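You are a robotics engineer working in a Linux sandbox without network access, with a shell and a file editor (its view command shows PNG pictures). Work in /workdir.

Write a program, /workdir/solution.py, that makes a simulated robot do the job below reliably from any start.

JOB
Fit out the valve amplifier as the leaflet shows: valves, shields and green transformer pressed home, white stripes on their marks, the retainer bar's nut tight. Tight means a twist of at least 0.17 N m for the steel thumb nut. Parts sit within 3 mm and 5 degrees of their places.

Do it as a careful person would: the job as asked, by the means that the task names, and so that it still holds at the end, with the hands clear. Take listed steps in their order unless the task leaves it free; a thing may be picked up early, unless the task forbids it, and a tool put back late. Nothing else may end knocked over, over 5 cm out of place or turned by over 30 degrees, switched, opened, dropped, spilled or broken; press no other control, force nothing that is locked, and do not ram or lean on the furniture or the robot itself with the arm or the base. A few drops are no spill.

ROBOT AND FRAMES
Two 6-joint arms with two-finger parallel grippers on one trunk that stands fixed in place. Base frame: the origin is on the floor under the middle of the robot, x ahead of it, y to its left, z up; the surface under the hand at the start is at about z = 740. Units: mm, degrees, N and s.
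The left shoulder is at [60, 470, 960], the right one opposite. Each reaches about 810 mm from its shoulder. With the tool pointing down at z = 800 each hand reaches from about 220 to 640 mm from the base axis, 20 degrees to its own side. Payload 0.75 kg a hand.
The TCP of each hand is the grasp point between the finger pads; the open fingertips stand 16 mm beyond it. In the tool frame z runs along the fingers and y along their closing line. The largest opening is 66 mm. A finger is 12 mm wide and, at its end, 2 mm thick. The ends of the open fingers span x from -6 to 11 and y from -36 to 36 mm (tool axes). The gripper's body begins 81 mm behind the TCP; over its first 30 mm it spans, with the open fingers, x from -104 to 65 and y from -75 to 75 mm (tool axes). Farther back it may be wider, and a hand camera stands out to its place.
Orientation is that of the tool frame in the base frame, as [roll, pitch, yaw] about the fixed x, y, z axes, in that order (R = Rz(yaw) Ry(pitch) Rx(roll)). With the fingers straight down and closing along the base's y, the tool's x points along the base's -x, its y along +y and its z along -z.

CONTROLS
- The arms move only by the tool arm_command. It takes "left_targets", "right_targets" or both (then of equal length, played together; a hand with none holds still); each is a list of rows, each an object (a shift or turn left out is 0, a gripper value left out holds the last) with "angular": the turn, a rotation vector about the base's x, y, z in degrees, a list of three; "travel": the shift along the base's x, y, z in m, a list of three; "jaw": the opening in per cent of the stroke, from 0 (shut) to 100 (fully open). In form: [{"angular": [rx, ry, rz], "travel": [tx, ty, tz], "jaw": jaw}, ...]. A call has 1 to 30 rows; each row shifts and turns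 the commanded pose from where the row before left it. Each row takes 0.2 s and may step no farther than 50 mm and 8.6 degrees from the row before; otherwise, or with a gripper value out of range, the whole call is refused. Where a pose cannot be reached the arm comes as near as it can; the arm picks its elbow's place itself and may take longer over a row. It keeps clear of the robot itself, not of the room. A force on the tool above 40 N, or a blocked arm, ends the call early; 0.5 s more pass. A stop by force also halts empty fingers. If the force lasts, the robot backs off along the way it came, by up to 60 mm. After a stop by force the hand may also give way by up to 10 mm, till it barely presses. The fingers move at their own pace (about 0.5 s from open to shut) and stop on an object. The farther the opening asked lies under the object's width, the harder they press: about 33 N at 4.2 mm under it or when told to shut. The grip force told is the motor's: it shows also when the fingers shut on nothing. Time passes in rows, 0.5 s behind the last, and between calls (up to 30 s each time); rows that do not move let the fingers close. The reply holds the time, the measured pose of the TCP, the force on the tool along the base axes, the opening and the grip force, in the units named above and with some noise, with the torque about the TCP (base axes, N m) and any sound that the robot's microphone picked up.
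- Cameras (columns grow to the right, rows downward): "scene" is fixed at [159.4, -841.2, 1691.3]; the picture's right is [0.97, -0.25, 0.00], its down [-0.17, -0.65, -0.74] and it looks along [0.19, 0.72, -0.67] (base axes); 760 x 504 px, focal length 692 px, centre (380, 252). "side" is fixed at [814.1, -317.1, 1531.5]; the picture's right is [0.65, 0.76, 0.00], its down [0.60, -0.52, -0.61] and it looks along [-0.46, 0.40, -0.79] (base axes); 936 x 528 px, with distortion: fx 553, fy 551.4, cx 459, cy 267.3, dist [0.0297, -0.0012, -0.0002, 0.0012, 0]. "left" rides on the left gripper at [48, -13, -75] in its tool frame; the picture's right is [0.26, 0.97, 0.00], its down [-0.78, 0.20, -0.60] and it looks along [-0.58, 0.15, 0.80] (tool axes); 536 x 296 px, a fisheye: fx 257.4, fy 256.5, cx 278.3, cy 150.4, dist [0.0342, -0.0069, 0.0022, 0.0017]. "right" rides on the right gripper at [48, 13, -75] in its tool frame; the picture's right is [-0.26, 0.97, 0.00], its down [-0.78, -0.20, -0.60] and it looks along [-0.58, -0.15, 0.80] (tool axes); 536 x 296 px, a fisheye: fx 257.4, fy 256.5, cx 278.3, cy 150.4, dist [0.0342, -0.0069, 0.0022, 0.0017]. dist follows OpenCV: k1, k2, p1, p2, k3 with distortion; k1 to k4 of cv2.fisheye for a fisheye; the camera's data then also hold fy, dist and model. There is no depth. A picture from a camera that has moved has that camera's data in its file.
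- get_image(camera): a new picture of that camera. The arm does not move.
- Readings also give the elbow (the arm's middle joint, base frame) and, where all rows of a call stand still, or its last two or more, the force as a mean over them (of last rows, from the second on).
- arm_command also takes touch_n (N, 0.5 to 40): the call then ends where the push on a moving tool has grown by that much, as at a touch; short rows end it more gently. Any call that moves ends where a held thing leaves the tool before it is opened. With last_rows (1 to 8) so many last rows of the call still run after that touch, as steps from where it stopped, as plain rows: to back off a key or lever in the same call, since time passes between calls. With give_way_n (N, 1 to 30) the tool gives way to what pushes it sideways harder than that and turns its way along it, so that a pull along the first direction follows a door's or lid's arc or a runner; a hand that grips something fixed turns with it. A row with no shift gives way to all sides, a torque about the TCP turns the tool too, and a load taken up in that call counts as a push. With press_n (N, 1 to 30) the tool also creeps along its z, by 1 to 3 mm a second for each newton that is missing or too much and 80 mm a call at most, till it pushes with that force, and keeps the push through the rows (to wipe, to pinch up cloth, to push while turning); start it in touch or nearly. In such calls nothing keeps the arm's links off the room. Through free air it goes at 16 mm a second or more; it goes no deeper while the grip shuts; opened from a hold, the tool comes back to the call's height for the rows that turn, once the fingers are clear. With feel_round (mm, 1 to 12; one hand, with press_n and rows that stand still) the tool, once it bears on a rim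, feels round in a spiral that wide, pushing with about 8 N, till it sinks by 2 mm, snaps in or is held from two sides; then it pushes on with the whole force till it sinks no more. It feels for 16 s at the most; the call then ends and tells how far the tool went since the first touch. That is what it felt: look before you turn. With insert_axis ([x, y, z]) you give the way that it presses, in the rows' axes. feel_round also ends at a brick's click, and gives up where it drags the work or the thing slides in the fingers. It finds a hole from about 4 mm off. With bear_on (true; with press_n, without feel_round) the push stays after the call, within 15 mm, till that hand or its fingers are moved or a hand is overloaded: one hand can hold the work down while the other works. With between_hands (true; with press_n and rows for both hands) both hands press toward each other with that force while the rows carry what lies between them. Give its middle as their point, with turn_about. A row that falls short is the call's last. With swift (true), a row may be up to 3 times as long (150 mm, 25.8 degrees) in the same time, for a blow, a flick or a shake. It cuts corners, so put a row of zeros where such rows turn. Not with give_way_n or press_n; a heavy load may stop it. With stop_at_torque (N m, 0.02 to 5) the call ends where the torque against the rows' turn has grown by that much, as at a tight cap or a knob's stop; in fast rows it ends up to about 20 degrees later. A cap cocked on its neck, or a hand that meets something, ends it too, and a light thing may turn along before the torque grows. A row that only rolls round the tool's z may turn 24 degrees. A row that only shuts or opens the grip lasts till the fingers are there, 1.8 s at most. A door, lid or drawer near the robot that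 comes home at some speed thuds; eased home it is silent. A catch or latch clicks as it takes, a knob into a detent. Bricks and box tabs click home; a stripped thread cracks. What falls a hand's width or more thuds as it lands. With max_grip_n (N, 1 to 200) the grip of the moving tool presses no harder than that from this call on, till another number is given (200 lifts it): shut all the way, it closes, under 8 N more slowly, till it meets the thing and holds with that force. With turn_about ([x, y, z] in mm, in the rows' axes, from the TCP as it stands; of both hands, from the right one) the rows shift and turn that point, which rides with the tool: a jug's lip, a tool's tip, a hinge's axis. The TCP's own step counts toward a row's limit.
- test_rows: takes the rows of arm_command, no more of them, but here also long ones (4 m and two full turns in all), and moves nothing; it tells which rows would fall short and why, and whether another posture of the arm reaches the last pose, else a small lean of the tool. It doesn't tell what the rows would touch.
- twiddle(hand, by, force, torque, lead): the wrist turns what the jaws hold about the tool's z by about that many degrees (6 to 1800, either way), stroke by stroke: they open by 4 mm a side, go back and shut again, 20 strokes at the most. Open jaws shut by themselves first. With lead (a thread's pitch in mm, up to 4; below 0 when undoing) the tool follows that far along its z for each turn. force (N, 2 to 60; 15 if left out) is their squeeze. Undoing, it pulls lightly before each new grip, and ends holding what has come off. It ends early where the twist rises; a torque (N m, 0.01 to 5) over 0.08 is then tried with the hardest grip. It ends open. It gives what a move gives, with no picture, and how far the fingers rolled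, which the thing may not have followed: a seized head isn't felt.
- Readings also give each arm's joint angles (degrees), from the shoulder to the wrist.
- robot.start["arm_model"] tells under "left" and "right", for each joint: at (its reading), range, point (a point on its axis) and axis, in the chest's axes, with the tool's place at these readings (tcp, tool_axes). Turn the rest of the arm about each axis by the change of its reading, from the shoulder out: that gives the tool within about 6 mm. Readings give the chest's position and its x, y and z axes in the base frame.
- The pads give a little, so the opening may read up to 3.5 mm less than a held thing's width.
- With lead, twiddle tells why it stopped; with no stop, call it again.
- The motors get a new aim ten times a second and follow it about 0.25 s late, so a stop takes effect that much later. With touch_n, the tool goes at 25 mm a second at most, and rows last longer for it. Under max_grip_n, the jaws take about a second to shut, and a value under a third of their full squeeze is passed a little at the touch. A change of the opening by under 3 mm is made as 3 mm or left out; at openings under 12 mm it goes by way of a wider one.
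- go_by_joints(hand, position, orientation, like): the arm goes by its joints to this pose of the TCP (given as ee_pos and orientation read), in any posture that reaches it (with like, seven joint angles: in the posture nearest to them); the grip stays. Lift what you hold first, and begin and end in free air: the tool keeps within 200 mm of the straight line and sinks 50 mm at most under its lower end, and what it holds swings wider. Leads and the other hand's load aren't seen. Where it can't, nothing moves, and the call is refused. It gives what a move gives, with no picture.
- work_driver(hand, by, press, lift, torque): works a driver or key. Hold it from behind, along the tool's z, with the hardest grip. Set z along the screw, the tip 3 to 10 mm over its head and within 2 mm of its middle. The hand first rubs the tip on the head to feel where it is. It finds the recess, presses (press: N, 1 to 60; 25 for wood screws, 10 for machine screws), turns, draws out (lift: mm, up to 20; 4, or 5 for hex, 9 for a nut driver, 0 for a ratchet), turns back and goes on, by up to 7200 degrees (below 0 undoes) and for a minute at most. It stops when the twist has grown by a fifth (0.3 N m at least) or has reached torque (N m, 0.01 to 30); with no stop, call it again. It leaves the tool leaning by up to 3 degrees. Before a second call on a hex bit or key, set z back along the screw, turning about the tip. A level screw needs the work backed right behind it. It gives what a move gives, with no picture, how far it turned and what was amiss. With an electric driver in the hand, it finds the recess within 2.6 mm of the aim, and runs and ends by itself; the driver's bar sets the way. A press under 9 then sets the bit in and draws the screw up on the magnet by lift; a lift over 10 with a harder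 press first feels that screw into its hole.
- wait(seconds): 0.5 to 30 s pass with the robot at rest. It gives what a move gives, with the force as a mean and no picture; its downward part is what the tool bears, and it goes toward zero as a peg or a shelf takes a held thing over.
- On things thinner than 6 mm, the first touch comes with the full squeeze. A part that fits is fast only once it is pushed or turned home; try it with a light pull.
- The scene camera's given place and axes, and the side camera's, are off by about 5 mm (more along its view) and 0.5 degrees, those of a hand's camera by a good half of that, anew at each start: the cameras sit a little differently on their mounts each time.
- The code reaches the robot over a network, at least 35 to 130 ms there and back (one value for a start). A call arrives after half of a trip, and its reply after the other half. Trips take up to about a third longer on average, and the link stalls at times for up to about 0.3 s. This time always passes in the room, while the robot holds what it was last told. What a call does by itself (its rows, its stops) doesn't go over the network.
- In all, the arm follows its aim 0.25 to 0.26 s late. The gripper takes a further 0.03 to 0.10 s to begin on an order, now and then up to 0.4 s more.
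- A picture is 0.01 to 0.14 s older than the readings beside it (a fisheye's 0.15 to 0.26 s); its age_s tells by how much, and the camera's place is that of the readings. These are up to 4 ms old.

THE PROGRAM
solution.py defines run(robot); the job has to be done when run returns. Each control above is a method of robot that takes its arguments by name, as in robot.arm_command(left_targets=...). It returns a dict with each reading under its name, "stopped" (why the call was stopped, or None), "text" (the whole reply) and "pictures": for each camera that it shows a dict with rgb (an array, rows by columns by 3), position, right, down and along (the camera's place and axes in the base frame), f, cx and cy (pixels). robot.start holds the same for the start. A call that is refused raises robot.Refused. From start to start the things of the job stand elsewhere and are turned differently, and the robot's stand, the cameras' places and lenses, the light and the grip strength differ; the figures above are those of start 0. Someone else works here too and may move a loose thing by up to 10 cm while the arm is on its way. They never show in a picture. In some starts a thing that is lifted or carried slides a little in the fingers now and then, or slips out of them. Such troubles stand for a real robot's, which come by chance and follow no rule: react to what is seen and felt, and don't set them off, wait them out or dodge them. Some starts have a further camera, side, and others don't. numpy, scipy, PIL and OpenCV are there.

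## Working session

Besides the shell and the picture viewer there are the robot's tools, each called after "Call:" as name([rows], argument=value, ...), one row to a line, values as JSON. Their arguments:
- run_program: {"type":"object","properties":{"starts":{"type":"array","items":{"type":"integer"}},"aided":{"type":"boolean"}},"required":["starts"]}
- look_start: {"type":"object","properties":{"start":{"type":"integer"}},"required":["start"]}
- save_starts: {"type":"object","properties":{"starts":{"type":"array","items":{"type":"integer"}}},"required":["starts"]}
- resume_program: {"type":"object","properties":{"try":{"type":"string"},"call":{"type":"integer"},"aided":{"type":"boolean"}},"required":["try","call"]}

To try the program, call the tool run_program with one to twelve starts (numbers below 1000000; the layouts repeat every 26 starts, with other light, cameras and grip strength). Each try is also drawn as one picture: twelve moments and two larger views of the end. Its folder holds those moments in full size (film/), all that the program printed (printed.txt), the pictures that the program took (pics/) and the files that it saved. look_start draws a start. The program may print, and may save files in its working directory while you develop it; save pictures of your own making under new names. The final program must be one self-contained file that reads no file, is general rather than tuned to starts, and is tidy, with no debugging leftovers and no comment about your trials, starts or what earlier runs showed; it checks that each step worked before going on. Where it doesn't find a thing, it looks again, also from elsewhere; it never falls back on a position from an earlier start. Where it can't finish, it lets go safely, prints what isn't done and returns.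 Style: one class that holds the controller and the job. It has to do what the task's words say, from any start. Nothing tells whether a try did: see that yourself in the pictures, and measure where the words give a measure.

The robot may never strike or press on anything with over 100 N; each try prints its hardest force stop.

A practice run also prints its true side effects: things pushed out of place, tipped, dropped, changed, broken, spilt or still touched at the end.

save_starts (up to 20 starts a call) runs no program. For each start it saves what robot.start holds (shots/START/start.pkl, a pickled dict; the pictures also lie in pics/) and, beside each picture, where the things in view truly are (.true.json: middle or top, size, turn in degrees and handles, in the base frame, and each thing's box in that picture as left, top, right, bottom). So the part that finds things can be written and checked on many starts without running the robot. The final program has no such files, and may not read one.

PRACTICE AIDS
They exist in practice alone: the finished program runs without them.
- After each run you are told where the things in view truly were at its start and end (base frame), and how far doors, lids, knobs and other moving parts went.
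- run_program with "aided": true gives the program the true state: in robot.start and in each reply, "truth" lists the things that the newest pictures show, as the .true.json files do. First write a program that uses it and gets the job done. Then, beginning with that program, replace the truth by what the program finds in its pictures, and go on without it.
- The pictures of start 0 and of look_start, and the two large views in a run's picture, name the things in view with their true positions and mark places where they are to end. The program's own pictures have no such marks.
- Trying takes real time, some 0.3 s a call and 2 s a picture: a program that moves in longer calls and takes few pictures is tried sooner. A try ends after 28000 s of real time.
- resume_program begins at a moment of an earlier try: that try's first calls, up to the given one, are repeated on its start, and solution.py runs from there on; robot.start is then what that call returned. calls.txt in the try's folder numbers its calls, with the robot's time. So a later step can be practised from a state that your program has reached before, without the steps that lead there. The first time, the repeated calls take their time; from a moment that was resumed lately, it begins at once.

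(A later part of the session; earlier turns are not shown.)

```bash
cd /workdir; cat src/60_grasp.py src/70_handle.py
```

```text
    # ---------------------------------------------------------------- choosing grips

    @staticmethod
    def solid_of(kind, foot, frame):
        shape = SHAPES[kind]
        middle = foot + frame[:, 2] * shape.height / 2
        if kind == "bar":
            return np.array([*middle[:2], bearing(frame[:, 0]), BAR_HALF, shape.radius, 0.0, middle[2] + 4 + BAR_HALF * abs(frame[2, 0])])
        slant = np.hypot(*frame[:2, 2])
        top = middle[2] + abs(frame[2, 2]) * shape.height / 2 + slant * shape.radius
        return np.array([*middle[:2], bearing(frame[:, 2]), slant * max(shape.height - 1.4 * shape.radius, 0.0) / 2, 0.0, shape.radius, top])

    @staticmethod
    def cloud_of(kind):
        """Points on a part's surface in its own frame."""
        shape = SHAPES[kind]
        if kind == "bar":
            return np.array([(x, y, 0.0) for x in np.linspace(-BAR_HALF, BAR_HALF, 9) for y in (-shape.radius, 0.0, shape.radius)])
        return np.vstack([shape.radius * compass(np.arange(0.0, 360.0, 45.0)) + z * UP for z in np.linspace(0.0, shape.height, 5)])

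    def rate(self, arm, kind, foot, frame, places, axes, solids):
        """How well tool poses suit for holding a part where it stands: mm of free room, less some drawbacks."""
        joints, stretch = self.inverse(arm, places, axes)
        stretch = np.maximum(stretch, self.inverse(arm, places + 60.0 * UP, axes)[1] - 4.0)
        usable = (stretch < 599.0) & (joints[..., 4] > 9.0) & (axes[..., 2, 2] < -0.2) & (np.abs(axes[..., 2, 1]) < 0.7)
        joints = joints - arm.error[:6]
        usable &= np.all((joints > JOINT_LOW) & (joints < JOINT_HIGH), axis=-1)
        merit = np.full(usable.shape, -99.0)
        if usable.any():
            room = self.clearance(arm, places[usable], axes[usable], 2.0 * SHAPES[kind].radius + OPENING, solids)
            body = places[usable][:, None] + self.body @ np.swapaxes(axes[usable], -1, -2)
            room = np.minimum(room, self.distance(body.astype(np.float32), [self.solid_of(kind, foot, frame)]).min(-1) - 3.0)
            merit[usable] = np.minimum(room, 9.0 + 0.1 * room)
        merit -= 0.1 * np.maximum(stretch - 570.0, 0.0) + 0.3 * np.maximum(joints[..., 1] - 62.0, 0.0) + 0.1 * np.maximum(28.0 - joints[..., 4], 0.0)
        return merit - 0.01 * np.maximum(np.abs(joints[..., 5]) - 90.0, 0.0) - 6.0 * np.abs(axes[..., 2, 1])

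    def grip_tables(self, kind, foot, frame, solids, depth=None):
        """For each arm the tool poses round a part, by grip, lean and turn, and how well each one suits."""
        shape = SHAPES[kind]
        turned = frame @ spin(2, np.arange(0.0, 360.0, 180.0 if kind == "bar" else TURN_STEP))
        spots = np.array([(along, 0.0, height) for along, height in shape.grips])
        axes = np.broadcast_to(turned @ attitude(0.0, LEANS)[:, None], (len(spots), len(LEANS), len(turned), 3, 3))
        places = foot + np.einsum("tij,gj->gti", turned, spots)[:, None] - axes @ (PAD[0], 0.0, depth or shape.depth)
        unseen = np.maximum((spots[:, 2:] - 5.0) * np.sin(np.radians(LEANS)) - 34.0, 0.0)
        drawback = (np.interp(LEANS, (-60.0, -5.0, 15.0, 40.0, 75.0), (4.0, 0.4, 0.0, 0.5, 2.6)) + 0.12 * unseen + 0.5 * np.arange(len(spots))[:, None])[..., None]
        return [Record(arm=arm, places=places, axes=axes, merit=self.rate(arm, kind, foot, frame, places, axes, solids) - drawback)
                for arm in self.arms.values()]

    @staticmethod
    def depth_for(part):
        """How far along the fingers a part is taken: one that lies needs the very tips."""
        return 10.5 if part.kind == "small" and part.frame[2, 2] < 0.7 else SHAPES[part.kind].depth

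    def tables_of(self, part, *more):
        return self.grip_tables(part.kind, part.foot, part.frame, np.vstack([self.solids(part), *more]), self.depth_for(part))

    @staticmethod
    def with_leeway(merit):
        """The merit of poses from which the hand also has to go round the part."""
        near, far = (ndimage.minimum_filter1d(np.maximum(merit, floor), size, mode="wrap") for floor, size in ((-6.0, 5), (0.0, 11)))
        return np.minimum(merit, 0.75 * near + 0.25 * far + 1.0)

    def best_move(self, part, sources, targets, turning=False):
        """The best grip with which one hand can both take a part and put it, with its stripe nearest to the mark."""
        moves = []
        for source, target in zip(sources, targets):
            taking, putting = source.merit[..., None], (self.with_leeway(target.merit) if turning else target.merit)[..., None, :]
            merit = 0.9 * np.minimum(taking, putting) + 0.1 * np.maximum(taking, putting)
            if turning and part.stripe_known:
                turns = np.arange(0.0, 360.0, TURN_STEP)
                merit = merit - 0.012 * np.abs(wrap(turns[:, None] - turns))
            index = np.unravel_index(merit.argmax(), merit.shape)
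            moves.append(Record(part=part, merit=merit[index], arm=source.arm, place=source.places[index[:3]], axes=source.axes[index[:3]], aside=None))
        return max(moves, key=lambda move: move.merit)

    def free_spots(self, part, count=5):
        """Some places on the bench, apart from each other, that are clear and easy to reach."""
        cells = self.grid(np.arange(self.front + 35.0, 560.0, 10.0), self.middle + np.arange(-190.0, 191.0, 10.0), TABLE).reshape(-1, 3)
        solids, size = self.solids(), BAR_HALF if part.kind == "bar" else SHAPES[part.kind].radius
        room = np.minimum(self.distance(cells + 5.0 * UP, solids), self.beside(cells + 12.0 * UP)) - size
        far = np.max([np.linalg.norm((cells - arm.shoulder)[:, :2], axis=1) for arm in self.arms.values()], axis=0)
        score, spots = np.where(room > 14.0, np.minimum(room, 45.0) - 0.12 * np.maximum(far - 560.0, 0.0), -np.inf), []
        while len(spots) < count and np.isfinite(score.max()):
            spots.append(cells[score.argmax()])
            score[np.linalg.norm(cells - spots[-1], axis=1) < 70.0] = -np.inf
        return spots

    def move_aside(self, part, sources, targets=None, more=()):
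        """The best move of a part to a free spot from which it can go on to its targets, or be taken at all."""
        best = Record(merit=-99.0)
        solids = np.vstack([self.solids(part), *more])
        for spot in self.free_spots(part):
            for yaw in range(0, 180, 30) if part.kind == "bar" else [0]:
                tables = self.grip_tables(part.kind, spot, spin(2, yaw), solids)
                depth = self.depth_for(part)
                arrivals = tables if depth == SHAPES[part.kind].depth else self.grip_tables(part.kind, spot, spin(2, yaw), solids, depth)
                move = self.best_move(part, sources, arrivals)
                onward = self.best_move(part, tables, targets or tables, part.kind in TURNED and targets is not None).merit
                move.merit, move.aside = 0.9 * min(move.merit, onward) + 0.1 * max(move.merit, onward), (spot, spin(2, yaw))
                best = max(best, move, key=lambda move: move.merit)
        return best

    def home_pose(self, kind, spot, amp=None):
        """Foot and axes of a part at home, its stripe along the first axis."""
        amp = amp or self.amp
        return self.on_amp(*spot, SHAPES[kind].home, amp), amp[1] @ spin(2, -90.0 * (kind in STRIPES))

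    def home_solid(self, kind, spot):
        return self.solid_of(kind, *self.home_pose(kind, spot))

    def in_order(self, steps, before=()):
        """Sorts steps so that each leaves the hands room for the later ones."""
        def ease(step):
            solids = np.vstack([self.amp_solids(), *(self.home_solid(*other) for other in [*before, *steps] if other != step)])
            merits = [table.merit for table in self.grip_tables(step[0], *self.home_pose(*step), solids)]
            return max((self.with_leeway(merit) if step[0] in TURNED else merit).max() for merit in merits)

        steps, order = list(steps), []
        while steps:
            order.insert(0, max(steps, key=ease))
            steps.remove(order[0])
        return order

    def loose(self, kind=None):
        return [part for part in self.parts if part.home is None and kind in (None, part.kind)]

    def next_move(self, kind, spot):
        """What to carry next toward filling a place: the part itself, or something that has to be set aside first."""
        options, filled = [], self.home_solid(kind, spot)
        for part in self.loose(kind):
            sources, solids = self.tables_of(part), self.solids(part)
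            targets = self.grip_tables(kind, *self.home_pose(kind, spot), solids, self.depth_for(part))
            move = self.best_move(part, sources, targets, kind in TURNED)
            if move.merit < 5.0 and part.moves < 3:
                aside = self.move_aside(part, sources, self.grip_tables(kind, *self.home_pose(kind, spot), solids))
                move = aside if aside.merit > move.merit + 1.5 else move
            options.append(move)
        move = max(options, key=lambda move: min(move.merit, 6.0) + 0.01 * move.part.foot[0] - 1.5 * (move.aside is not None) - 2.0 * move.part.misses)
        for part in self.loose():
            if part is not move.part and move.aside is None and part.moves < 2:
                later = max(table.merit.max() for table in self.tables_of(part, filled))
                if later < 4.0:
                    aside = self.move_aside(part, self.tables_of(part), None, [filled])
                    move = aside if aside.merit > max(later + 2.0, -2.0) else move
        return move

    # ---------------------------------------------------------------- taking, holding and letting go

    def put_at(self, part, foot, frame):
        part.foot, part.frame, part.solid = foot, frame, self.solid_of(part.kind, foot, frame)

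    @staticmethod
    def hand_for(part, foot, frame):
        """The tool pose that puts a held part at this pose."""
        axes = frame @ part.inside[1].T
        return foot - axes @ part.inside[0], axes

    def held_pose(self, arm, inside=None):
        place, axes = self.tool_pose(arm)
        foot, frame = inside or arm.holds.inside
        return place + axes @ foot, axes @ frame

    def hold_as(self, arm, foot, frame):
        """Notes where the held part is in the hand."""
        part, (place, axes) = arm.holds, self.tool_pose(arm)
        part.inside = ((foot - place) @ axes, axes.T @ frame)
        part.cloud = part.inside[0] + self.cloud_of(part.kind) @ part.inside[1].T

    def past_load(self, view):
        """The view with the held part blanked out."""
        mask = self.open_area(view)
        if view.arm.holds:
            corners = self.project(view, view.arm.holds.cloud, self.mounted(view.arm, view.mount))
            hull = cv2.convexHull(np.rint(np.clip(corners, -2000, 2000)).astype(np.int32))
            cv2.polylines(cv2.fillConvexPoly(mask, hull, 0.0), [hull], True, 0.0, 9)
        return Record(**{**vars(view), "layers": {**view.layers, "open": mask}})

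    def vantage(self, arm, place, axes, points, solids):
        """Joint angles near a tool pose, and no lower, from which the camera sees most of these points."""
        view = self.past_load(Record(**{**vars(arm.view), "gap": arm.gap}))
        ways = np.meshgrid(np.arange(-30.0, 151.0, 15.0), np.arange(-60.0, 61.0, 20.0), np.arange(0.0, 61.0, 20.0), np.arange(0.0, 37.0, 12.0))
        ways = np.stack(ways, -1).reshape(-1, 4)
        places, axes = place + ways[:, :3] @ spin(2, bearing(axes[:, 1]) + 90.0).T, axes @ spin(1, ways[:, 3])
        camera = self.mounted(arm)
        seen = self.sample(cv2.erode(view.layers["open"], np.ones((13, 13)), borderValue=0), self.project(view, (points - places[:, None]) @ axes, camera))
        eyes = np.repeat(places + axes @ camera[0], len(points), axis=0)
        seen *= self.in_sight(eyes, np.tile(points, (len(places), 1)), solids).reshape(seen.shape)
        joints, stretch = self.inverse(arm, places, axes)
        score = np.minimum(seen.mean(1), 0.95) - np.linalg.norm(ways * (1, 1, 1, 2.5), axis=1) / 500.0
        score -= 9.0 * ((stretch > 599.0) | (joints[:, 4] < 9.0) | np.any((joints < JOINT_LOW) | (joints > JOINT_HIGH), axis=1))
        best = np.argsort(-score)[:150]
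        room = self.clearance(arm, places[best], axes[best], arm.gap, self.solids(arm.holds), arm.holds and arm.holds.cloud)
        best = best[np.argmax(score[best] - 0.05 * np.maximum(10.0 - room, 0.0))]
        return self.joints_for(arm, places[best], axes[best])

    def confirm(self, part, views, steps):
        """Corrects the pose of a loose part by close views; tells whether it shows there."""
        solids, tell, lying = self.solids(part), TELLTALES[part.kind][0], part.frame[2, 2] < 0.7
        foot, frame = self.home_in(views, part.kind, part.foot, part.frame, 1.5, steps, solids) if steps else (part.foot, part.frame)
        spread = (4, 4, 3, 2, 2, 6) if lying else (5, 5, 3, 0.7, 0.7, 5 if part.kind == "bar" else 0.01)
        fit = self.fit(views, part.kind, foot, frame, spread, (6, 3, 2), tell, solids)
        part.score = self.match(views, part.kind, fit.foot[None], fit.frame[None], 1.5, solids)[0] + fit.share / 2
        if part.score > 0.45:
            self.put_at(part, fit.foot, fit.frame)
        return part.score > 0.45

    def forget(self, part):
        self.parts = [other for other in self.parts if other is not part]
        self.last_seen = part.foot

    def take(self, move):
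        """Finds a part again from close by, grips it and lifts it."""
        part, arm, shape = move.part, move.arm, SHAPES[move.part.kind]
        part.inside = ((part.foot - move.place) @ move.axes, move.axes.T @ part.frame)
        pad = np.array([PAD[0], 0.0, self.depth_for(part)])
        lift = part.solid[6] + 28.0 - move.place[2]
        self.set_jaw(arm, 2.0 * shape.radius + OPENING + 3.0 * (move.merit > 6.0), 1)
        points = part.foot + self.cloud_of(part.kind) @ part.frame.T
        self.travel(arm, self.vantage(arm, move.place + lift * UP, move.axes, points, self.solids(part)), rest=2)
        views = [self.look(arm)]
        if not self.confirm(part, views, 5):
            self.forget(part)
            raise Trouble(f"a {NAMES[part.kind]} is not where it was")
        place, axes = self.hand_for(part, part.foot, part.frame)
        self.travel(arm, self.joints_for(arm, *self.raised(arm, self.joints_for(arm, place, axes), place[2] + lift, 602.0)), rest=1)
        self.settle(arm, pad, place + axes @ pad + lift * UP, 2.0, 8.0)
        if not self.lower(arm, pad, place + axes @ pad, axes):
            raise Trouble(f"the fingers met something over a {NAMES[part.kind]}")
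        self.settle(arm, pad, place + axes @ pad, 1.0)
        views.append(self.look(arm))
        self.confirm(part, views, 0)
        self.read_stripe(part, views, self.solids(part))
        place, axes = self.hand_for(part, part.foot, part.frame)
        self.settle(arm, pad, place + axes @ pad, 1.0, 1.2)
        self.clasp(arm, part)
        self.move(arm, *self.raised(arm, arm.joints, place[2] + 35.0, 602.0), 10.0, rest=1)
        self.inspect(arm)

    def clasp(self, arm, part):
        """Shuts the fingers on a part, which they bring into the middle and square to themselves."""
        self.set_jaw(arm, 0.0)
        if abs(arm.gap - 2.0 * SHAPES[part.kind].radius + 1.0) > 3.5:
            self.set_jaw(arm, 2.0 * SHAPES[part.kind].radius + OPENING + 3.0)
            raise Trouble(f"the fingers did not close on the {NAMES[part.kind]}")
        place, axes = self.tool_pose(arm)
        across = axes[:, 1] @ part.frame * ((0, 1, 0) if part.kind == "bar" else (1, 1, 0))
        turn = twist(np.degrees(np.cross(part.frame @ unit(across), axes[:, 1])))
        foot = place + turn @ (part.foot - place)
        arm.holds = part
        self.hold_as(arm, foot - ((foot - place) @ axes[:, 1]) * axes[:, 1], turn @ part.frame)
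        part.gripped = part.inside

    def inspect(self, arm):
        """Looks at the held part and corrects how it sits in the fingers, also after a slip."""
        part, view = arm.holds, self.look(arm)
        if arm.gap < 2.0 * SHAPES[part.kind].radius - 9.0:
            arm.holds = None
            self.forget(part)
            self.last_seen = view.tool[0]
            raise Trouble(f"the {NAMES[part.kind]} slipped out of the fingers")
        foot, frame = self.held_pose(arm, part.gripped)
        basis = np.column_stack([np.cross(view.tool[1][:, 1], frame[:, 2]), view.tool[1][:, 1], frame[:, 2]])
        pad = view.tool[0] + view.tool[1] @ PAD
        slips = np.stack(np.meshgrid(np.arange(-6.0, 6.1, 1.5), np.arange(-15.0, 6.1, 1.5), np.arange(-18.0, 18.1, 3.0)), -1).reshape(-1, 3)
        turns = basis @ spin(1, slips[:, 2]) @ basis.T
        feet, frames = pad + turns @ (foot - pad) + slips[:, :2] @ basis[:, ::2].T, turns @ frame
        size = np.linalg.norm(slips * (4.0, 1.0, 0.5 if part.kind == "bar" else 2.5), axis=1)
        best = np.argmax(self.match([view], part.kind, feet, frames, 1.5, ()) - 0.15 * (size > 0) - 0.008 * size)
        spread = (1.0, 1.0, 1.5, 1.5, 3.0, 1.5) if part.kind == "bar" else (0.3, 1.0, 1.5, 1.5, 0.3, 0.01)
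        fit = self.fit([view], part.kind, feet[best], frames[best], spread, (5, 3, 2), (pad - foot) @ frame, None, basis)
        if fit.share > 0.4:
            self.hold_as(arm, fit.foot, fit.frame)
            part.gripped = part.inside if size[best] else part.gripped
        self.put_at(part, *self.held_pose(arm))
        return view

    def read_stripe(self, part, views, solids=()):
        """Turns a keyed part's first axis to its stripe if the views show it; tells whether they do."""
        if part.kind not in STRIPES:
            return False
        total, weight = self.stripe_signs(views, part.kind, part.foot, part.frame, solids)
        score = ndimage.gaussian_filter1d(total / (weight + 0.5), 2.0, mode="wrap")
        peak = score.argmax()
        near = peak + np.arange(-10, 11)
        if score[peak] < 0.04 or weight[near % 360].min() < 0.3:
            part.looked += ndimage.minimum_filter1d(weight, 21, mode="wrap")
            return False
        turn = spin(2, np.average(near, weights=np.maximum(score[near % 360] - 0.5 * score[peak], 0.0)))
        part.frame, part.stripe_known, part.looked = part.frame @ turn, True, np.zeros(360)
        part.inside, part.gripped = ((foot, frame @ turn) for foot, frame in (part.inside, part.gripped))
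        return True

    def best_turn(self, arm, foot, frame, free=True):
        """Axes for the held part at a place that suit the hand: any turn of `frame`, the nearer the better for a stripe."""
        part = arm.holds
        turns = np.arange(-180.0, 180.0, 180.0 if part.kind == "bar" else TURN_STEP)
        frames = frame @ spin(2, turns)
        places, axes = self.hand_for(part, foot, frames)
        merit = self.rate(arm, part.kind, foot, frame, places, axes, self.solids(part))
        if part.kind in TURNED and not free:
            merit = self.with_leeway(merit) - 0.012 * np.abs(turns) * part.stripe_known
        return frames[merit.argmax()], merit.max()

    def release(self, arm):
        """Opens the fingers without a jerk and lifts them clear of the part."""
        part = arm.holds
        self.relax(arm)
        self.set_jaw(arm, 2.0 * SHAPES[part.kind].radius + OPENING)
        arm.holds = None
        self.rise(arm, part.solid[6] + 30.0)

    def rise(self, arm, height):
        self.move(arm, *self.raised(arm, arm.joints, height, 602.0), 10.0)

    def set_down(self, arm, spot, frame):
        """Stands the held part on the bench."""
        part = arm.holds
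        frame, merit = self.best_turn(arm, spot, frame)
        self.travel(arm, self.joints_for(arm, *self.hand_for(part, spot + 22.0 * UP, frame)), rest=2)
        self.inspect(arm)
        self.move(arm, *self.hand_for(part, spot + 7.0 * UP, frame), 6.0, rest=2)
        self.touch_down(arm, part.inside[0], spot - 12.0 * UP)
        foot, frame = self.held_pose(arm)
        self.put_at(part, np.append(foot[:2], np.clip(foot[2], TABLE - 3.0, TABLE + 3.0)), spin(2, bearing(frame[:, 0])))
        part.moves += 1
        self.release(arm)
```

```bash
cd /workdir; cat src/75_fit.py src/80_job.py; cat dev/harness.py dev/e14.py dev/build.py
```

```text
    # ---------------------------------------------------------------- putting parts on the amplifier

    def sight_again(self, views, amp):
        """The amplifier's pose as these views have it; follows the amplifier if it has been moved."""
        others = [part.solid for part in self.parts if part is not views[0].arm.holds]
        views = [self.past_load(view) for view in views]
        sighting = self.sight_amp(views, amp, (3.0, 0.7), (7, 3, 2, 1.5), others)
        if sighting.share < 0.45:
            raise Trouble("the amplifier is not where it was")
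        return sighting.amp

    def line_up(self, arm, spot, level):
        """Brings the held part's foot over a spot of the amplifier by sight; gives the amplifier's pose as this hand sees it."""
        part, amp, views = arm.holds, self.amp, []
        frame, merit = self.best_turn(arm, *self.home_pose(part.kind, spot), False)
        if merit < -3.0:
            raise Trouble(f"the {NAMES[part.kind]} is held wrongly for its place")
        frame = amp[1].T @ frame
        place, axes = self.hand_for(part, self.on_amp(*spot, level + 14.0), amp[1] @ frame)
        points = self.on_amp(*spot, level) + rings((20.0, 0.0))[::4]
        self.travel(arm, self.vantage(arm, place, axes, points, self.solids(part)), rest=2)
        views.append(self.inspect(arm))
        amp = self.sight_again(views, amp)
        self.travel(arm, self.joints_for(arm, *self.hand_for(part, self.on_amp(*spot, level + 12.0, amp), amp[1] @ frame)), rest=2)
        views.append(self.inspect(arm))
        amp = self.sight_again(views, amp)
        self.move(arm, *self.hand_for(part, self.on_amp(*spot, level + 5.0, amp), amp[1] @ frame), 6.0, rest=2)
        self.settle(arm, part.inside[0], self.on_amp(*spot, level + 3.0, amp), 0.4)
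        return amp

    def turn_of(self, arm, part, frame):
        """How far the part in this hand is turned about the upright of these axes."""
        return bearing(frame.T @ self.held_pose(arm, part.inside)[1][:, 0])

    def free_turns(self, arm, part, foot, frame):
        """How far the hand can go round a seated part, either way from where it is."""
        turns = np.arange(-240.0, 241.0, 4.0)
        places, axes = self.hand_for(part, foot, frame @ spin(2, self.turn_of(arm, part, frame) + turns))
        merit = self.rate(arm, part.kind, foot, frame, places, axes, self.solids(part))
        free = merit > min(merit[50:71].max() - 2.5, 2.0, merit[60] - 0.3)
        return -4.0 * np.argmin(np.append(free[59::-1], False)), 4.0 * np.argmin(np.append(free[61:], False))

    def swivel(self, arm, part, foot, frame, angle, hop=0.0):
        """Carries the hand round the axis of a seated part."""
        start, joints, path = self.turn_of(arm, part, frame), arm.joints, []
        count = int(abs(angle) / 6.0) + 1
        for share in np.arange(1, count + 1) / count:
            pose = self.hand_for(part, foot + hop * np.sin(np.pi * share) * UP, frame @ spin(2, start + share * angle))
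            joints = self.joints_for(arm, *pose, joints)
            path.append(joints)
        self.follow(arm, path, rest=2)

    def regrip(self, arm, foot, frame, angle):
        """Lets a seated part go and takes it again this much farther round."""
        part = arm.holds
        turn, pad = self.turn_of(arm, part, frame), np.array([PAD[0], 0.0, SHAPES[part.kind].depth])
        self.relax(arm)
        self.set_jaw(arm, 2.0 * SHAPES[part.kind].radius + OPENING + 1.0, 2)
        self.swivel(arm, part, foot + UP, frame, angle, 2.0)
        place, axes = self.hand_for(part, foot, frame @ spin(2, self.turn_of(arm, part, frame)))
        self.settle(arm, pad, place + axes @ pad, 0.8, 1.2)
        self.put_at(part, foot, frame @ spin(2, turn))
        self.clasp(arm, part)

    def turn_by(self, arm, foot, frame, angle):
        """Turns a seated part, with new grips where the hand runs out of room."""
        part = arm.holds
        for _ in range(16):
            low, high = self.free_turns(arm, part, foot, frame)
            step = np.clip(angle, low - 2.0, high + 2.0)
            if abs(step) < min(abs(angle), 12.0):
                self.regrip(arm, foot, frame, np.clip(-angle - 12.0 * np.sign(angle), low, high))
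                continue
            before = self.turn_of(arm, part, frame)
            self.swivel(arm, part, foot - 0.7 * UP, frame, step)
            angle -= step + wrap(self.turn_of(arm, part, frame) - before - step)
            if abs(angle) < 0.7:
                return
        raise Trouble(f"there is no room to turn the {NAMES[part.kind]}")

    def stripe_to_mark(self, arm, foot, frame):
        """Turns a seated part so that the camera sees its stripe squarely, and from there to the mark."""
        part, measured = arm.holds, False
        for _ in range(9):
            view = self.inspect(arm)
            camera = bearing(frame.T @ (view.place - foot))
            if not measured or abs(wrap(self.turn_of(arm, part, frame) - camera)) < 36.0:
                shows = self.read_stripe(part, [view])
                measured |= shows and abs(wrap(self.turn_of(arm, part, frame) - camera)) < 36.0
                part.stripe_known &= shows or measured or abs(wrap(self.turn_of(arm, part, frame) - camera)) > 36.0
            turn = self.turn_of(arm, part, frame)
            if measured and abs(turn) < 1.2:
                return
            if measured:
                angle = -turn
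            elif part.stripe_known:
                angle = wrap(camera + np.clip(-camera, -20.0, 20.0) - turn)
            else:
                angles = wrap(camera - turn - np.arange(360.0))
                angle = angles[np.argmax(ndimage.uniform_filter1d(np.exp(-part.looked), 80, mode="wrap") * (400.0 - np.abs(angles)))]
            self.turn_by(arm, foot, frame, angle)
        raise Trouble(f"the stripe of the {NAMES[part.kind]} could not be brought to its mark")

    def plug_in(self, arm, spot):
        """Seats the held valve or transformer in its socket, turns it to its mark and presses it home."""
        part = arm.holds
        amp = self.line_up(arm, spot, RIM)
        home, frame = self.home_pose(part.kind, spot, amp)
        mouth, point = self.on_amp(*spot, RIM, amp), part.inside[0]
        if self.touch_down(arm, point, home) > RIM - SHAPES[part.kind].home - 2.8:
            if not self.seek(arm, point, mouth, 2.8, 3.5):
                raise Trouble(f"the {NAMES[part.kind]} did not go into its socket")
            self.touch_down(arm, point, home)
        seat = np.append(home[:2], self.spot(arm, point)[2])
        if part.kind in STRIPES:
            self.stripe_to_mark(arm, seat, frame)
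            self.touch_down(arm, part.inside[0], home)
        self.press_home(arm, spot, seat)

    def press_home(self, arm, spot, seat):
        part = arm.holds
        if not self.press(arm, part.inside[0], seat):
            raise Trouble(f"the {NAMES[part.kind]} did not snap in")
        self.leave_home(arm, spot)

    def leave_home(self, arm, spot):
        part = arm.holds
        part.home = spot
        self.put_at(part, *self.home_pose(part.kind, spot))
        self.release(arm)

    def cover(self, arm, spot):
        """Lowers the held shield over a small valve and presses it onto the socket."""
        part, tip = arm.holds, SHAPES["small"].home + SHAPES["small"].height
        amp = self.line_up(arm, spot, tip - 2.0)
        point, axes = part.inside[0], self.tool_pose(arm)[1]
        for level, drop in ((tip - 6.0, 7.0), (RIM, 5.0)):
            edge = self.on_amp(*spot, level, amp)
            if not self.lower(arm, point, edge + 2.0 * UP, axes):
                raise Trouble("the shield does not slide down over its valve")
            self.settle(arm, point, edge + 3.0 * UP, 0.4, 2.0)
            if self.touch_down(arm, point, edge - drop * UP) > drop - 2.5 and not self.seek(arm, point, edge, 2.5, 2.2):
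                raise Trouble("the shield does not go over its valve and socket")
        self.press_home(arm, spot, self.on_amp(*spot, SHAPES["shield"].home + 3.0, amp))

    def onto_post(self, arm, depth):
        """Lines the hole of the held part up with the post and lets it sink this far."""
        part = arm.holds
        amp = self.line_up(arm, POST, POST_TOP)
        top, point = self.on_amp(*POST, POST_TOP, amp), part.inside[0]
        if self.touch_down(arm, point, top - depth * UP) > depth - 3.5:
            if not self.seek(arm, point, top, 3.5, 3.5):
                raise Trouble(f"the {NAMES[part.kind]} did not go onto the post")
            self.touch_down(arm, point, top - depth * UP)
        return amp

    def lay_bar(self, arm, spot):
        """Lowers the bar over the post till it lies on the post's shoulder and the large valves."""
        amp = self.onto_post(arm, 12.0)
        home, point = self.home_pose("bar", spot, amp)[0], arm.holds.inside[0]
        if self.touch_down(arm, point, home - 2.0 * UP) > 4.5 and not self.seek(arm, point, home + 4.0 * UP, 2.0, 2.0):
            raise Trouble("the retainer bar does not come down on the valves")
        self.leave_home(arm, spot)

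    def screw_on(self, arm, spot):
        """Sets the nut on the post and turns it down, stroke by stroke, till the twist rises."""
        part = arm.holds
        amp = self.onto_post(arm, 9.0)
        home, frame = self.home_pose("nut", spot, amp)
        foot, twists, turned = home + NUT_RUN * UP, [], 0.0
        while turned < 2.0 * 360.0 * NUT_RUN / PITCH:
            low, high = self.free_turns(arm, part, foot, frame)
            if high - low < 12.0:
                raise Trouble("there is no room to turn the thumb nut")
            if twists or high > 30.0:
                self.regrip(arm, foot, frame, min(high, 150.0 + low))
                low -= min(high, 150.0 + low)
            self.swivel(arm, part, foot - 0.7 * UP, frame, low)
            twists.append(self.reply[arm.side + "_torque"][2])
            turned -= low
            foot = home + max(NUT_RUN - PITCH * turned / 360.0, 0.0) * UP
            if len(twists) > 5 and min(twists[-2:]) > np.median(twists) + 0.2:
                self.leave_home(arm, spot)
                return
        raise Trouble("the thumb nut does not get tight")

    # ---------------------------------------------------------------- the job

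    def take_stock(self, views):
        """Finds the bench, the fixtures and the parts in the views of a survey."""
        self.find_bench(views)
        self.find_fixtures(views)
        self.find_parts(views, (self.front + 5.0, self.back - 10.0), (self.middle - 290.0, self.middle + 290.0))
        self.back = max([self.back] + [part.foot[0] + SHAPES[part.kind].radius + 20.0 for part in self.parts])
        for part in self.parts:
            if part.kind == "bar":
                self.fixtures.append(np.array([*part.foot[:2], bearing(part.frame[:, 0]), 20.0, 24.0, 0.0, TABLE + 20.0]))
            self.read_stripe(part, [view for view in views if np.linalg.norm(view.place - part.foot) < 480.0], self.solids(part))

    def steps(self):
        """The places to fill, in the leaflet's order; where that is free, the awkward ones first."""
        valves = self.in_order([(kind, spot) for kind, spots in SOCKETS.items() for spot in spots])
        return valves + self.in_order([("shield", spot) for spot in SOCKETS["small"]], valves) + [("bar", POST), ("nut", POST)]

    def advance(self, kind, spot):
        """Carries one part: to its place, or out of harm's way."""
        move = self.next_move(kind, spot)
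        if move.merit < -3.0:
            raise Trouble(f"neither hand can take the {NAMES[kind]} to its place")
        self.take(move)
        self.sounds = ""
        if move.aside:
            self.set_down(move.arm, *move.aside)
        else:
            {"shield": self.cover, "bar": self.lay_bar, "nut": self.screw_on}.get(kind, self.plug_in)(move.arm, spot)
import pickle, time, traceback, os
np.set_printoptions(precision=2, suppress=True, linewidth=170)
class Spy:
    def __init__(s, robot, first=0):
        s.r = robot; s.start = robot.start; s.Refused = robot.Refused; s.n = first; s.log = []; s.trace = None; s.truth = robot.start.get('truth')
    def __getattr__(s, name):
        def call(**kw):
            o = getattr(s.r, name)(**kw); s.n += 1
            if 'heard' in o.get('text', ''): print('   HEARD', s.n, [l for l in o['text'].split('\n') if 'heard' in l])
            if s.trace and name == 'arm_command': s.trace(o)
            if o.get('truth'): s.truth = o['truth']
            s.log.append((s.n, name, kw, {k: v for k, v in o.items() if k != 'pictures'}))
            return o
        return call
def slim(F, views):
    for v in views:
        v.layers = {}
def dump(F, name, **extra):
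    d = {k: v for k, v in F.__dict__.items() if k != 'robot'}
    class P(pickle.Pickler):
        def reducer_override(self, o):
            if type(o) is Record and hasattr(o, 'layers'):
                st = dict(o.__dict__); st['layers'] = {}; st['rgb'] = np.clip(o.rgb, 0, 255).astype(np.uint8)
                return Record, (), st
            return NotImplemented
    P(open(name + '.pkl', 'wb')).dump(dict(state=d, call=F.robot.n, log=F.robot.log, **extra)); F.robot.log = []
    print('dump', name, 'call', F.robot.n, 't', F.reply['t'])
def load(robot, path):
    d = pickle.load(open(path, 'rb')); F = Fitter.__new__(Fitter); F.__dict__.update(d['state']); F.robot = Spy(robot, d['call'])
    F.outlines = {}
    if not hasattr(F, 'field'): F.field = np.full(FIELD_SIZE, 99.0, np.float32)
    for a in F.arms.values():
        if not hasattr(a, 'aim'): a.aim = a.joints + a.lead; a.slid = np.zeros(6)
    for v in list(d.get('views', [])) + [s.view for s in F.sightings]:
        if v.rgb is not None: v.rgb = np.clip(np.rint(v.rgb), 0, 255).astype(np.uint8)
    return F, d
def truth_things(s):
    import glob, json
    th = {}
    for f in glob.glob(f'/workdir/shots/{s%26}/pics/*.true.json'):
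        for t in json.load(open(f))['things']: th[(t['name'], tuple(t['centre']))] = t
    return list(th.values())
def from_truth(F, s):
    th = truth_things(s); a = [t for t in th if t['name'] == 'valve amplifier'][0]
    off = F.on_amp(0, 1, DECK)[:2] - a['centre'][:2]; F.parts = []; F.fixtures = []; F.body = F.body_cloud(); F.back = 680.
    for t in th:
        k = {'large valve': 'large', 'small valve': 'small', 'green transformer': 'green', 'valve shield': 'shield', 'steel thumb nut': 'nut', 'retainer bar': 'bar'}.get(t['name'])
        c = np.array(t['centre'], float) + [*off, 0]; z = t['size']
        if k and k != 'bar': F.parts.append(Record(kind=k, c=c, t=t, solid=np.array([*c[:2], 0, 0, 0, z[0] / 2 if t['tilt'] < 45 else 30, t['foot_top_z'][1]])))
        elif k: F.parts.append(Record(kind=k, c=c, t=t, solid=np.array([*c[:2], t['yaw'], z[0] / 2, z[1] / 2, 0, t['foot_top_z'][1]])))
        elif t['name'] != 'valve amplifier': F.fixtures.append(np.array([*c[:2], t['yaw'], z[0] / 2, z[1] / 2, 0, t['foot_top_z'][1]]))
def recal(F):
    old = F.sightings; F.sightings = []
    for g in old: F.add_sighting(F.sight_amp(g.view, F.amp, (4, 2), (4, 2, 1.5)))
    F.calibrate(); F.calibrate()
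def near(F, x, y): return min(F.parts, key=lambda p: np.hypot(p.c[0] - x, p.c[1] - y))
def closeup(F, arm, target, turn, lean, dist, off=22):
    target = np.array(target, float); axes = attitude(bearing(target - arm.shoulder) + turn, lean)
    for d in np.arange(dist, 300, 8.):
        place = target - axes @ (d * np.array([-np.sin(np.radians(off)), 0, np.cos(np.radians(off))]) + (48, 0, -75))
        if F.inverse(arm, place, axes)[1] < 580 and F.clearance(arm, place, axes, arm.gap, F.solids(arm.holds), arm.holds and arm.holds.cloud) > 12:
            return F.joints_for(arm, place, axes)
def show(F, arm, tag=''):
    p, A = F.tool_pose(arm); r = F.reply; s = arm.side
    extra = [l for l in r['text'].split('\n') if not any(k in l for k in ('_ee_pos', '_orientation', '_force', '_torque', '_gripper', 'joint angles', '_elbow', 'chest', 'mean force', 'joints allow', 'stopped in')) and not l.startswith('t:')]
    print(f'{tag:10s} #{F.robot.n} t{r["t"]:.1f} pad', p + A @ PAD, 'lean %.1f roll %.1f head %.1f' % (np.degrees(np.arccos(-A[2, 2])), np.degrees(A[2, 1]), bearing(A[:, 1]) - 90), 'F', np.array(r[s + '_force']), 'tq %.1f %.1f Tz %.2f Tt %.2f' % (*tq_of(F, arm)[1:3], r[s + '_torque'][2], r[s + '_torque'] @ A[:, 2]), 'gap', arm.gap, r[s + '_gripper_force'], r['stopped'] or '', ' | '.join(extra))
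def at(point, axes): return np.array(point, float) - axes @ PAD, axes
def lead_for(F, arm, force, point, joints=None):
    joints = arm.joints if joints is None else joints
    _, _, pts, dirs = F.forward(arm, joints + F.offsets(arm, joints))
    tq = np.sum(dirs * np.cross(point - pts, force), axis=1) / 1000
    return tq / STIFFNESS + np.clip(tq / STIFFNESS * 3, -FRICTION, FRICTION)
def tru(F, name):
    F.robot.get_image(camera='side')
    c = min((F.tool_pose(a)[0] for a in F.arms.values()), key=lambda p: p[2])
    for t in sorted([t for t in F.robot.truth if name in t['name']], key=lambda t: np.linalg.norm(t['centre'] - c))[:1]: print('   truth', t['name'], t['centre'], t['yaw'], t['tilt'], t['foot_top_z'])
def cloud_for(arm, F, c, r, z0, z1):
    p, A = F.tool_pose(arm); pts = np.vstack([F.circle((c[0], c[1], z), r, 8)[0] for z in np.linspace(z0, z1, 5)]); return (pts - p) @ A
def slopes_of(F, arm, point):
    _, _, pts, dirs = F.forward(arm, arm.joints + F.offsets(arm, arm.joints))
    return np.radians(np.cross(dirs, point - pts).T)
def fine_change(F, arm, point, shift):
    S = slopes_of(F, arm, point) * (1, 1, 0, 1, 1, 0)
    return np.linalg.solve(S.T @ S + np.diag([0.05, 0.05, 1, 0.2, 0.05, 1]), S.T @ shift)
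def bear(F, arm, point, base, force):
    tq = np.degrees(slopes_of(F, arm, point)).T @ (-UP * force) / 1000
    return base + tq / STIFFNESS + FRICTION * (0, 1, 0, 0, 0, 0)
def true_of(F, name, c):
    F.robot.get_image(camera='side')
    return sorted([t for t in F.robot.truth if name in t['name']], key=lambda t: np.linalg.norm(np.array(t['centre'][:2]) - c[:2]))[0]
def xpick(F, arm, p, heading, lean, h, gap, views, r):
    c = p.c[:2]; A = attitude(heading, lean); foot, top = p.t['foot_top_z']
    F.travel(arm, F.joints_for(arm, *at([*c, top + 30], A))); F.set_jaw(arm, gap)
    F.move(arm, *at([*c, foot + h], A)); F.settle(arm, PAD, np.array([*c, foot + h])); show(F, arm, 'at'); views.append(F.look(arm))
    F.set_jaw(arm, 0); show(F, arm, 'shut'); views.append(F.look(arm))
    p.cloud = cloud_for(arm, F, c, r, foot, top); arm.holds = p; h = F.spot(arm)[2] - foot
    F.move(arm, *at([*c, foot + h + 60], A)); show(F, arm, 'up'); views.append(F.look(arm))
    return h
def xseek(F, arm, s, G, drop=2.5, calls=8, force=2.5, grow=1.2, r0=1.0):
    base = arm.joints + fine_change(F, arm, s, G - F.spot(arm) - 2.5 * UP)
    F.send(arm, [bear(F, arm, s, base, 1.5)], rest=2); out = [F.spot(arm) - G]; k = 0
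    while F.spot(arm)[2] > G[2] - drop and k < calls:
        aims = []
        for u in np.arange(4 * k, 4 * k + 4) + 1:
            ch = fine_change(F, arm, s, (r0 + u / 12 * grow) * compass(np.array(u * 30.)))
            aims.append(bear(F, arm, s, base, force) + ch + np.sign(ch) * FRICTION * (1, 0, 0, 1, 1, 0) * .7)
        F.send(arm, aims); k += 1; out.append(F.spot(arm) - G)
    print('   seek', *[o.round(1) for o in out])
def xpress(F, arm, s, name, forces=(4, 8, 12, 15, 18, 21, 24, 27, 30)):
    base = arm.joints.copy()
    for f in forces:
        F.send(arm, [bear(F, arm, s, base, f)], rest=2); show(F, arm, f'f{f}')
        if 'heard' in F.reply['text'] or F.reply['stopped']: break
    tru(F, name)
    F.send(arm, [arm.joints], rest=2); show(F, arm, 'relax')
def parts_from_truth(F):
    for p in F.parts:
        t = p.t; p.frame = spin(2, t['yaw']); p.foot = np.array([*p.c[:2], t['foot_top_z'][0]]); p.solid = F.solid_of(p.kind, p.foot, p.frame); p.home = None
def xmove(F, p, foot, frame, views, skip=()):
    so = F.solids(p); src = F.grip_tables(p.kind, p.foot, p.frame, so)
    so2 = F.solids(p, *skip); so2 = so2[(np.hypot(*(so2[:, :2] - foot[:2]).T) > 2) | (so2[:, 6] < 803) | (p.kind == 'bar')]
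    dst = F.grip_tables(p.kind, foot, frame, so2); m = F.best_move(src, dst); arm = m.arm; sh = SHAPES[p.kind]
    i, j = m.source.merit[m.index].argmax(), m.target.merit[m.index].argmax()
    P, A = m.source.places[m.index][i], m.source.axes[m.index][i]; P2, A2 = m.target.places[m.index][j], m.target.axes[m.index][j]
    print(p.kind, arm.side, 'merit %.1f' % m.merit, sh.grips[m.index[0]], LEANS[m.index[1]], bearing(A[:, 1]) - 90, bearing(A2[:, 1]) - 90)
    pad = np.array([PAD[0], 0, sh.depth])
    F.travel(arm, F.joints_for(arm, *F.raised(arm, F.joints_for(arm, P, A), P[2] + sh.height - sh.grips[m.index[0]][1] + 30))); F.set_jaw(arm, 2 * sh.radius + 16); views.append(F.look(arm))
    F.move(arm, P + 6 * UP, A); F.settle(arm, pad, P + A @ pad); show(F, arm, 'at'); views.append(F.look(arm))
    F.set_jaw(arm, 0); show(F, arm, 'shut'); views.append(F.look(arm))
    P, A1 = F.tool_pose(arm); p.cloud = (p.foot + F.cloud_of(p.kind) @ p.frame.T - P) @ A1; arm.holds = p
    p.infoot = (p.foot - P) @ A1; p.infoot[1] = 0
    F.move(arm, *F.raised(arm, arm.joints, P[2] + 50)); views.append(F.look(arm))
    return arm, A2
def xhover(F, arm, p, goal, A, views, name, up=25):
    F.travel(arm, F.joints_for(arm, goal + up * UP - A @ p.infoot, A), rest=2); views.append(F.look(arm))
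    F.move(arm, goal + 4 * UP - A @ p.infoot, A); F.settle(arm, p.infoot, goal + 3 * UP, 0.4); show(F, arm, 'near'); views.append(F.look(arm)); tru(F, name)
    return F.spot(arm) - 3 * UP
def xdone(F, arm, p, foot, frame, views, name):
    F.set_jaw(arm, 2 * SHAPES[p.kind].radius + 12); arm.holds = None; p.foot, p.frame = foot, frame; p.solid = F.solid_of(p.kind, foot, frame); views.append(F.look(arm))
    F.move(arm, *F.raised(arm, arm.joints, p.solid[6] + 40)); tru(F, name); views.append(F.look(arm))
def orbit(F, arm, centre, angle, step=5., rise=0., start=None):
    joints = arm.joints if start is None else start; P, A = F.tool_pose(arm, joints); path = []
    n = int(abs(angle) / step) + 1
    for u in np.arange(1, n + 1) / n:
        R = spin(2, angle * u); joints = F.joints_for(arm, centre + R @ (P - centre) + UP * rise * u, R @ A, joints); path.append(joints)
    return path
def xset(F, arm, p, foot, A, views, name):
    G = xhover(F, arm, p, foot, A, views, name)
    for k in range(4):
        pass; show(F, arm, 'down')
        if F.spot(arm)[2] < G[2] + .7: break
    tru(F, name); F.send(arm, [arm.joints]); xdone(F, arm, p, foot, np.eye(3), views, name)
def xinsert(F, arm, p, q, A, views, name, press=True):
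    s = F.on_amp(*q, RIM + 1); G = xhover(F, arm, p, s, A, views, name)
    xseek(F, arm, s, G); show(F, arm, 'sought'); tru(F, name); views.append(F.look(arm))
    if press: xpress(F, arm, s, name)

def tracer(F, arm):
    def t(o):
        keep = (arm.joints, F.reply); F.take_readings(o); show(F, arm, '  .'); arm.joints, F.reply = keep
    F.robot.trace = t

def tq_of(F, arm):
    P, A, pts, dirs = F.forward(arm, arm.joints); r = F.reply
    return -np.sum(dirs * (np.array(r[arm.side + '_torque']) + np.cross(P - 200 * A[:, 2] - pts, r[arm.side + '_force']) / 1000), 1)


def fmt(x, n=1): return np.array2string(np.round(np.asarray(x, float), n), separator=',').replace(' ', '')
class Log:
    depth = 0; views = []; quiet = False
def watch():
    def hook(name, after, before=None):
        f = getattr(Fitter, name)
        def g(self, *a, **k):
            n = getattr(self.robot, 'n', 0); st = before(self, *a, **k) if before else None
            try: r = f(self, *a, **k)
            except Trouble as e: print(f'  {name} raised: {e}'); raise
            m = after(self, r, st, *a, **k)
            if m and not Log.quiet: print(f'  #{self.robot.n} {name}({self.robot.n - n}) {m}')
            return r
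        setattr(Fitter, name, g)
    def look(F, r, st, arm): Log.views.append(r); r.tag = len(Log.views) - 1; r.held = None
    hook('look', look)
    def nm(F, r, st, kind, spot):
        ax = r.part.frame.T @ r.axes
        return f'==== {kind} {spot}: {r.part.kind} at {fmt(r.part.foot, 0)} {r.arm.side} merit {r.merit:.1f} lean {np.degrees(np.arctan2(np.cross(ax[:, 1], UP) @ ax[:, 2], -ax[2, 2])):.0f} head {bearing(r.axes[:, 1]) - 90:.0f} h {((r.place + r.axes @ PAD - r.part.foot) @ r.part.frame)[2]:.0f} aside {r.aside and fmt(r.aside[0], 0)} t {F.reply["t"]:.0f}'
    hook('next_move', nm)
    def cf(F, r, st, part, views, steps):
        views[-1].held = (part.kind, part.foot, part.frame)
        return f'v{views[-1].tag} score {part.score:.2f} moved {fmt(part.foot - st)} z {part.foot[2]:.1f} tilt {fmt(np.degrees(part.frame[:2, 2]))}'
    hook('confirm', cf, lambda F, part, views, steps: part.foot)
    def fit(F, r, st, *a, **k): Log.fit = r
    hook('fit', fit)
    def ins(F, r, st, arm):
        p = arm.holds; r.held = (p.kind, p.foot, p.frame)
        return f'v{r.tag} share {Log.fit.share:.2f} change {fmt(Log.fit.change[:5])} gap {arm.gap}' + (f' SLIP {fmt(p.gripped[0] - st[0])}' if p.gripped is not st else '')
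    hook('inspect', ins, lambda F, arm: arm.holds.gripped)
    hook('read_stripe', lambda F, r, st, part, *a: part.kind in STRIPES and f'{r} dir {bearing(part.frame[:, 0]):.1f}')
    def sa(F, r, st, *a, **k): Log.sight = r
    hook('sight_amp', sa)
    def sg(F, r, st, views, amp):
        views[-1].amp = r
        return f'share {Log.sight.share:.2f} n {Log.sight.count} off {fmt(r[0] - F.amp[0])} {fmt(untwist(r[1] @ F.amp[1].T))}'
    hook('sight_again', sg)
    def se(F, r, st, arm, point, goal, within=.5, height=1.5):
        m = F.spot(arm, point) - goal
        if np.hypot(*m[:2]) > within or abs(m[2]) > height: return 'MISS ' + fmt(m)
    hook('settle', se)
    hook('touch_down', lambda F, r, st, arm, point, goal: fmt(F.spot(arm, point) - goal))
    hook('seek', lambda F, r, st, arm, point, goal, *a: f'{r} {fmt(F.spot(arm, point) - goal)}')
    hook('lower', lambda F, r, st, arm, point, goal, *a: not r and f'{r} {fmt(F.spot(arm, point) - goal)}')
    hook('press', lambda F, r, st, arm, point, goal: f'{r} {fmt(F.spot(arm, point) - goal)}')
    hook('swivel', lambda F, r, st, arm, part, foot, frame, angle, hop=0: f'{angle:.1f} {"free" if hop else ""} turn {F.turn_of(arm, part, frame):.1f} off {fmt(F.spot(arm, part.inside[0]) - foot)} Tz {F.reply[arm.side + "_torque"][2]:.2f}')
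def upgrade(F):
    for k, v in dict(sounds='').items(): F.__dict__.setdefault(k, v)
    for a in F.arms.values():
        if not hasattr(a, 'view'): a.view = [s.view for s in F.sightings if s.view.arm is a][-1]
def here():
    return int(os.getcwd().split('start')[-1].split('_')[0])
def run(robot):
    import glob; watch()
    F, d = load(robot, glob.glob(f'/workdir/runs/03[12]_start{here()}/survey.pkl')[0]); upgrade(F)
    F.take_stock(d['views']); del d
    steps = F.steps(); k = 0
    try:
        for kind, spot in steps:
            while not any(p.kind == kind and p.home == spot for p in F.parts):
                dump(F, f'm{k}', views=Log.views, steps=steps); Log.views = []; k += 1
                F.advance(kind, spot)
    except Exception:
        traceback.print_exc()
    dump(F, f'm{k}', views=Log.views, steps=steps)
import glob,sys,os
root=os.path.dirname(os.path.abspath(__file__))+'/..'
def core(): return ''.join(open(f).read() for f in sorted(glob.glob(root+'/src/[0-8]*.py')))
if __name__=='__main__':
    tail=open(root+'/dev/harness.py').read()+''.join(open(f).read() for f in sys.argv[1:]) if len(sys.argv)>1 else open(root+'/src/99_run.py').read()
    open(root+'/solution.py','w').write(core().rstrip()+'\n\n\n'+tail)
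    compile(open(root+'/solution.py').read(),'solution.py','exec')
```

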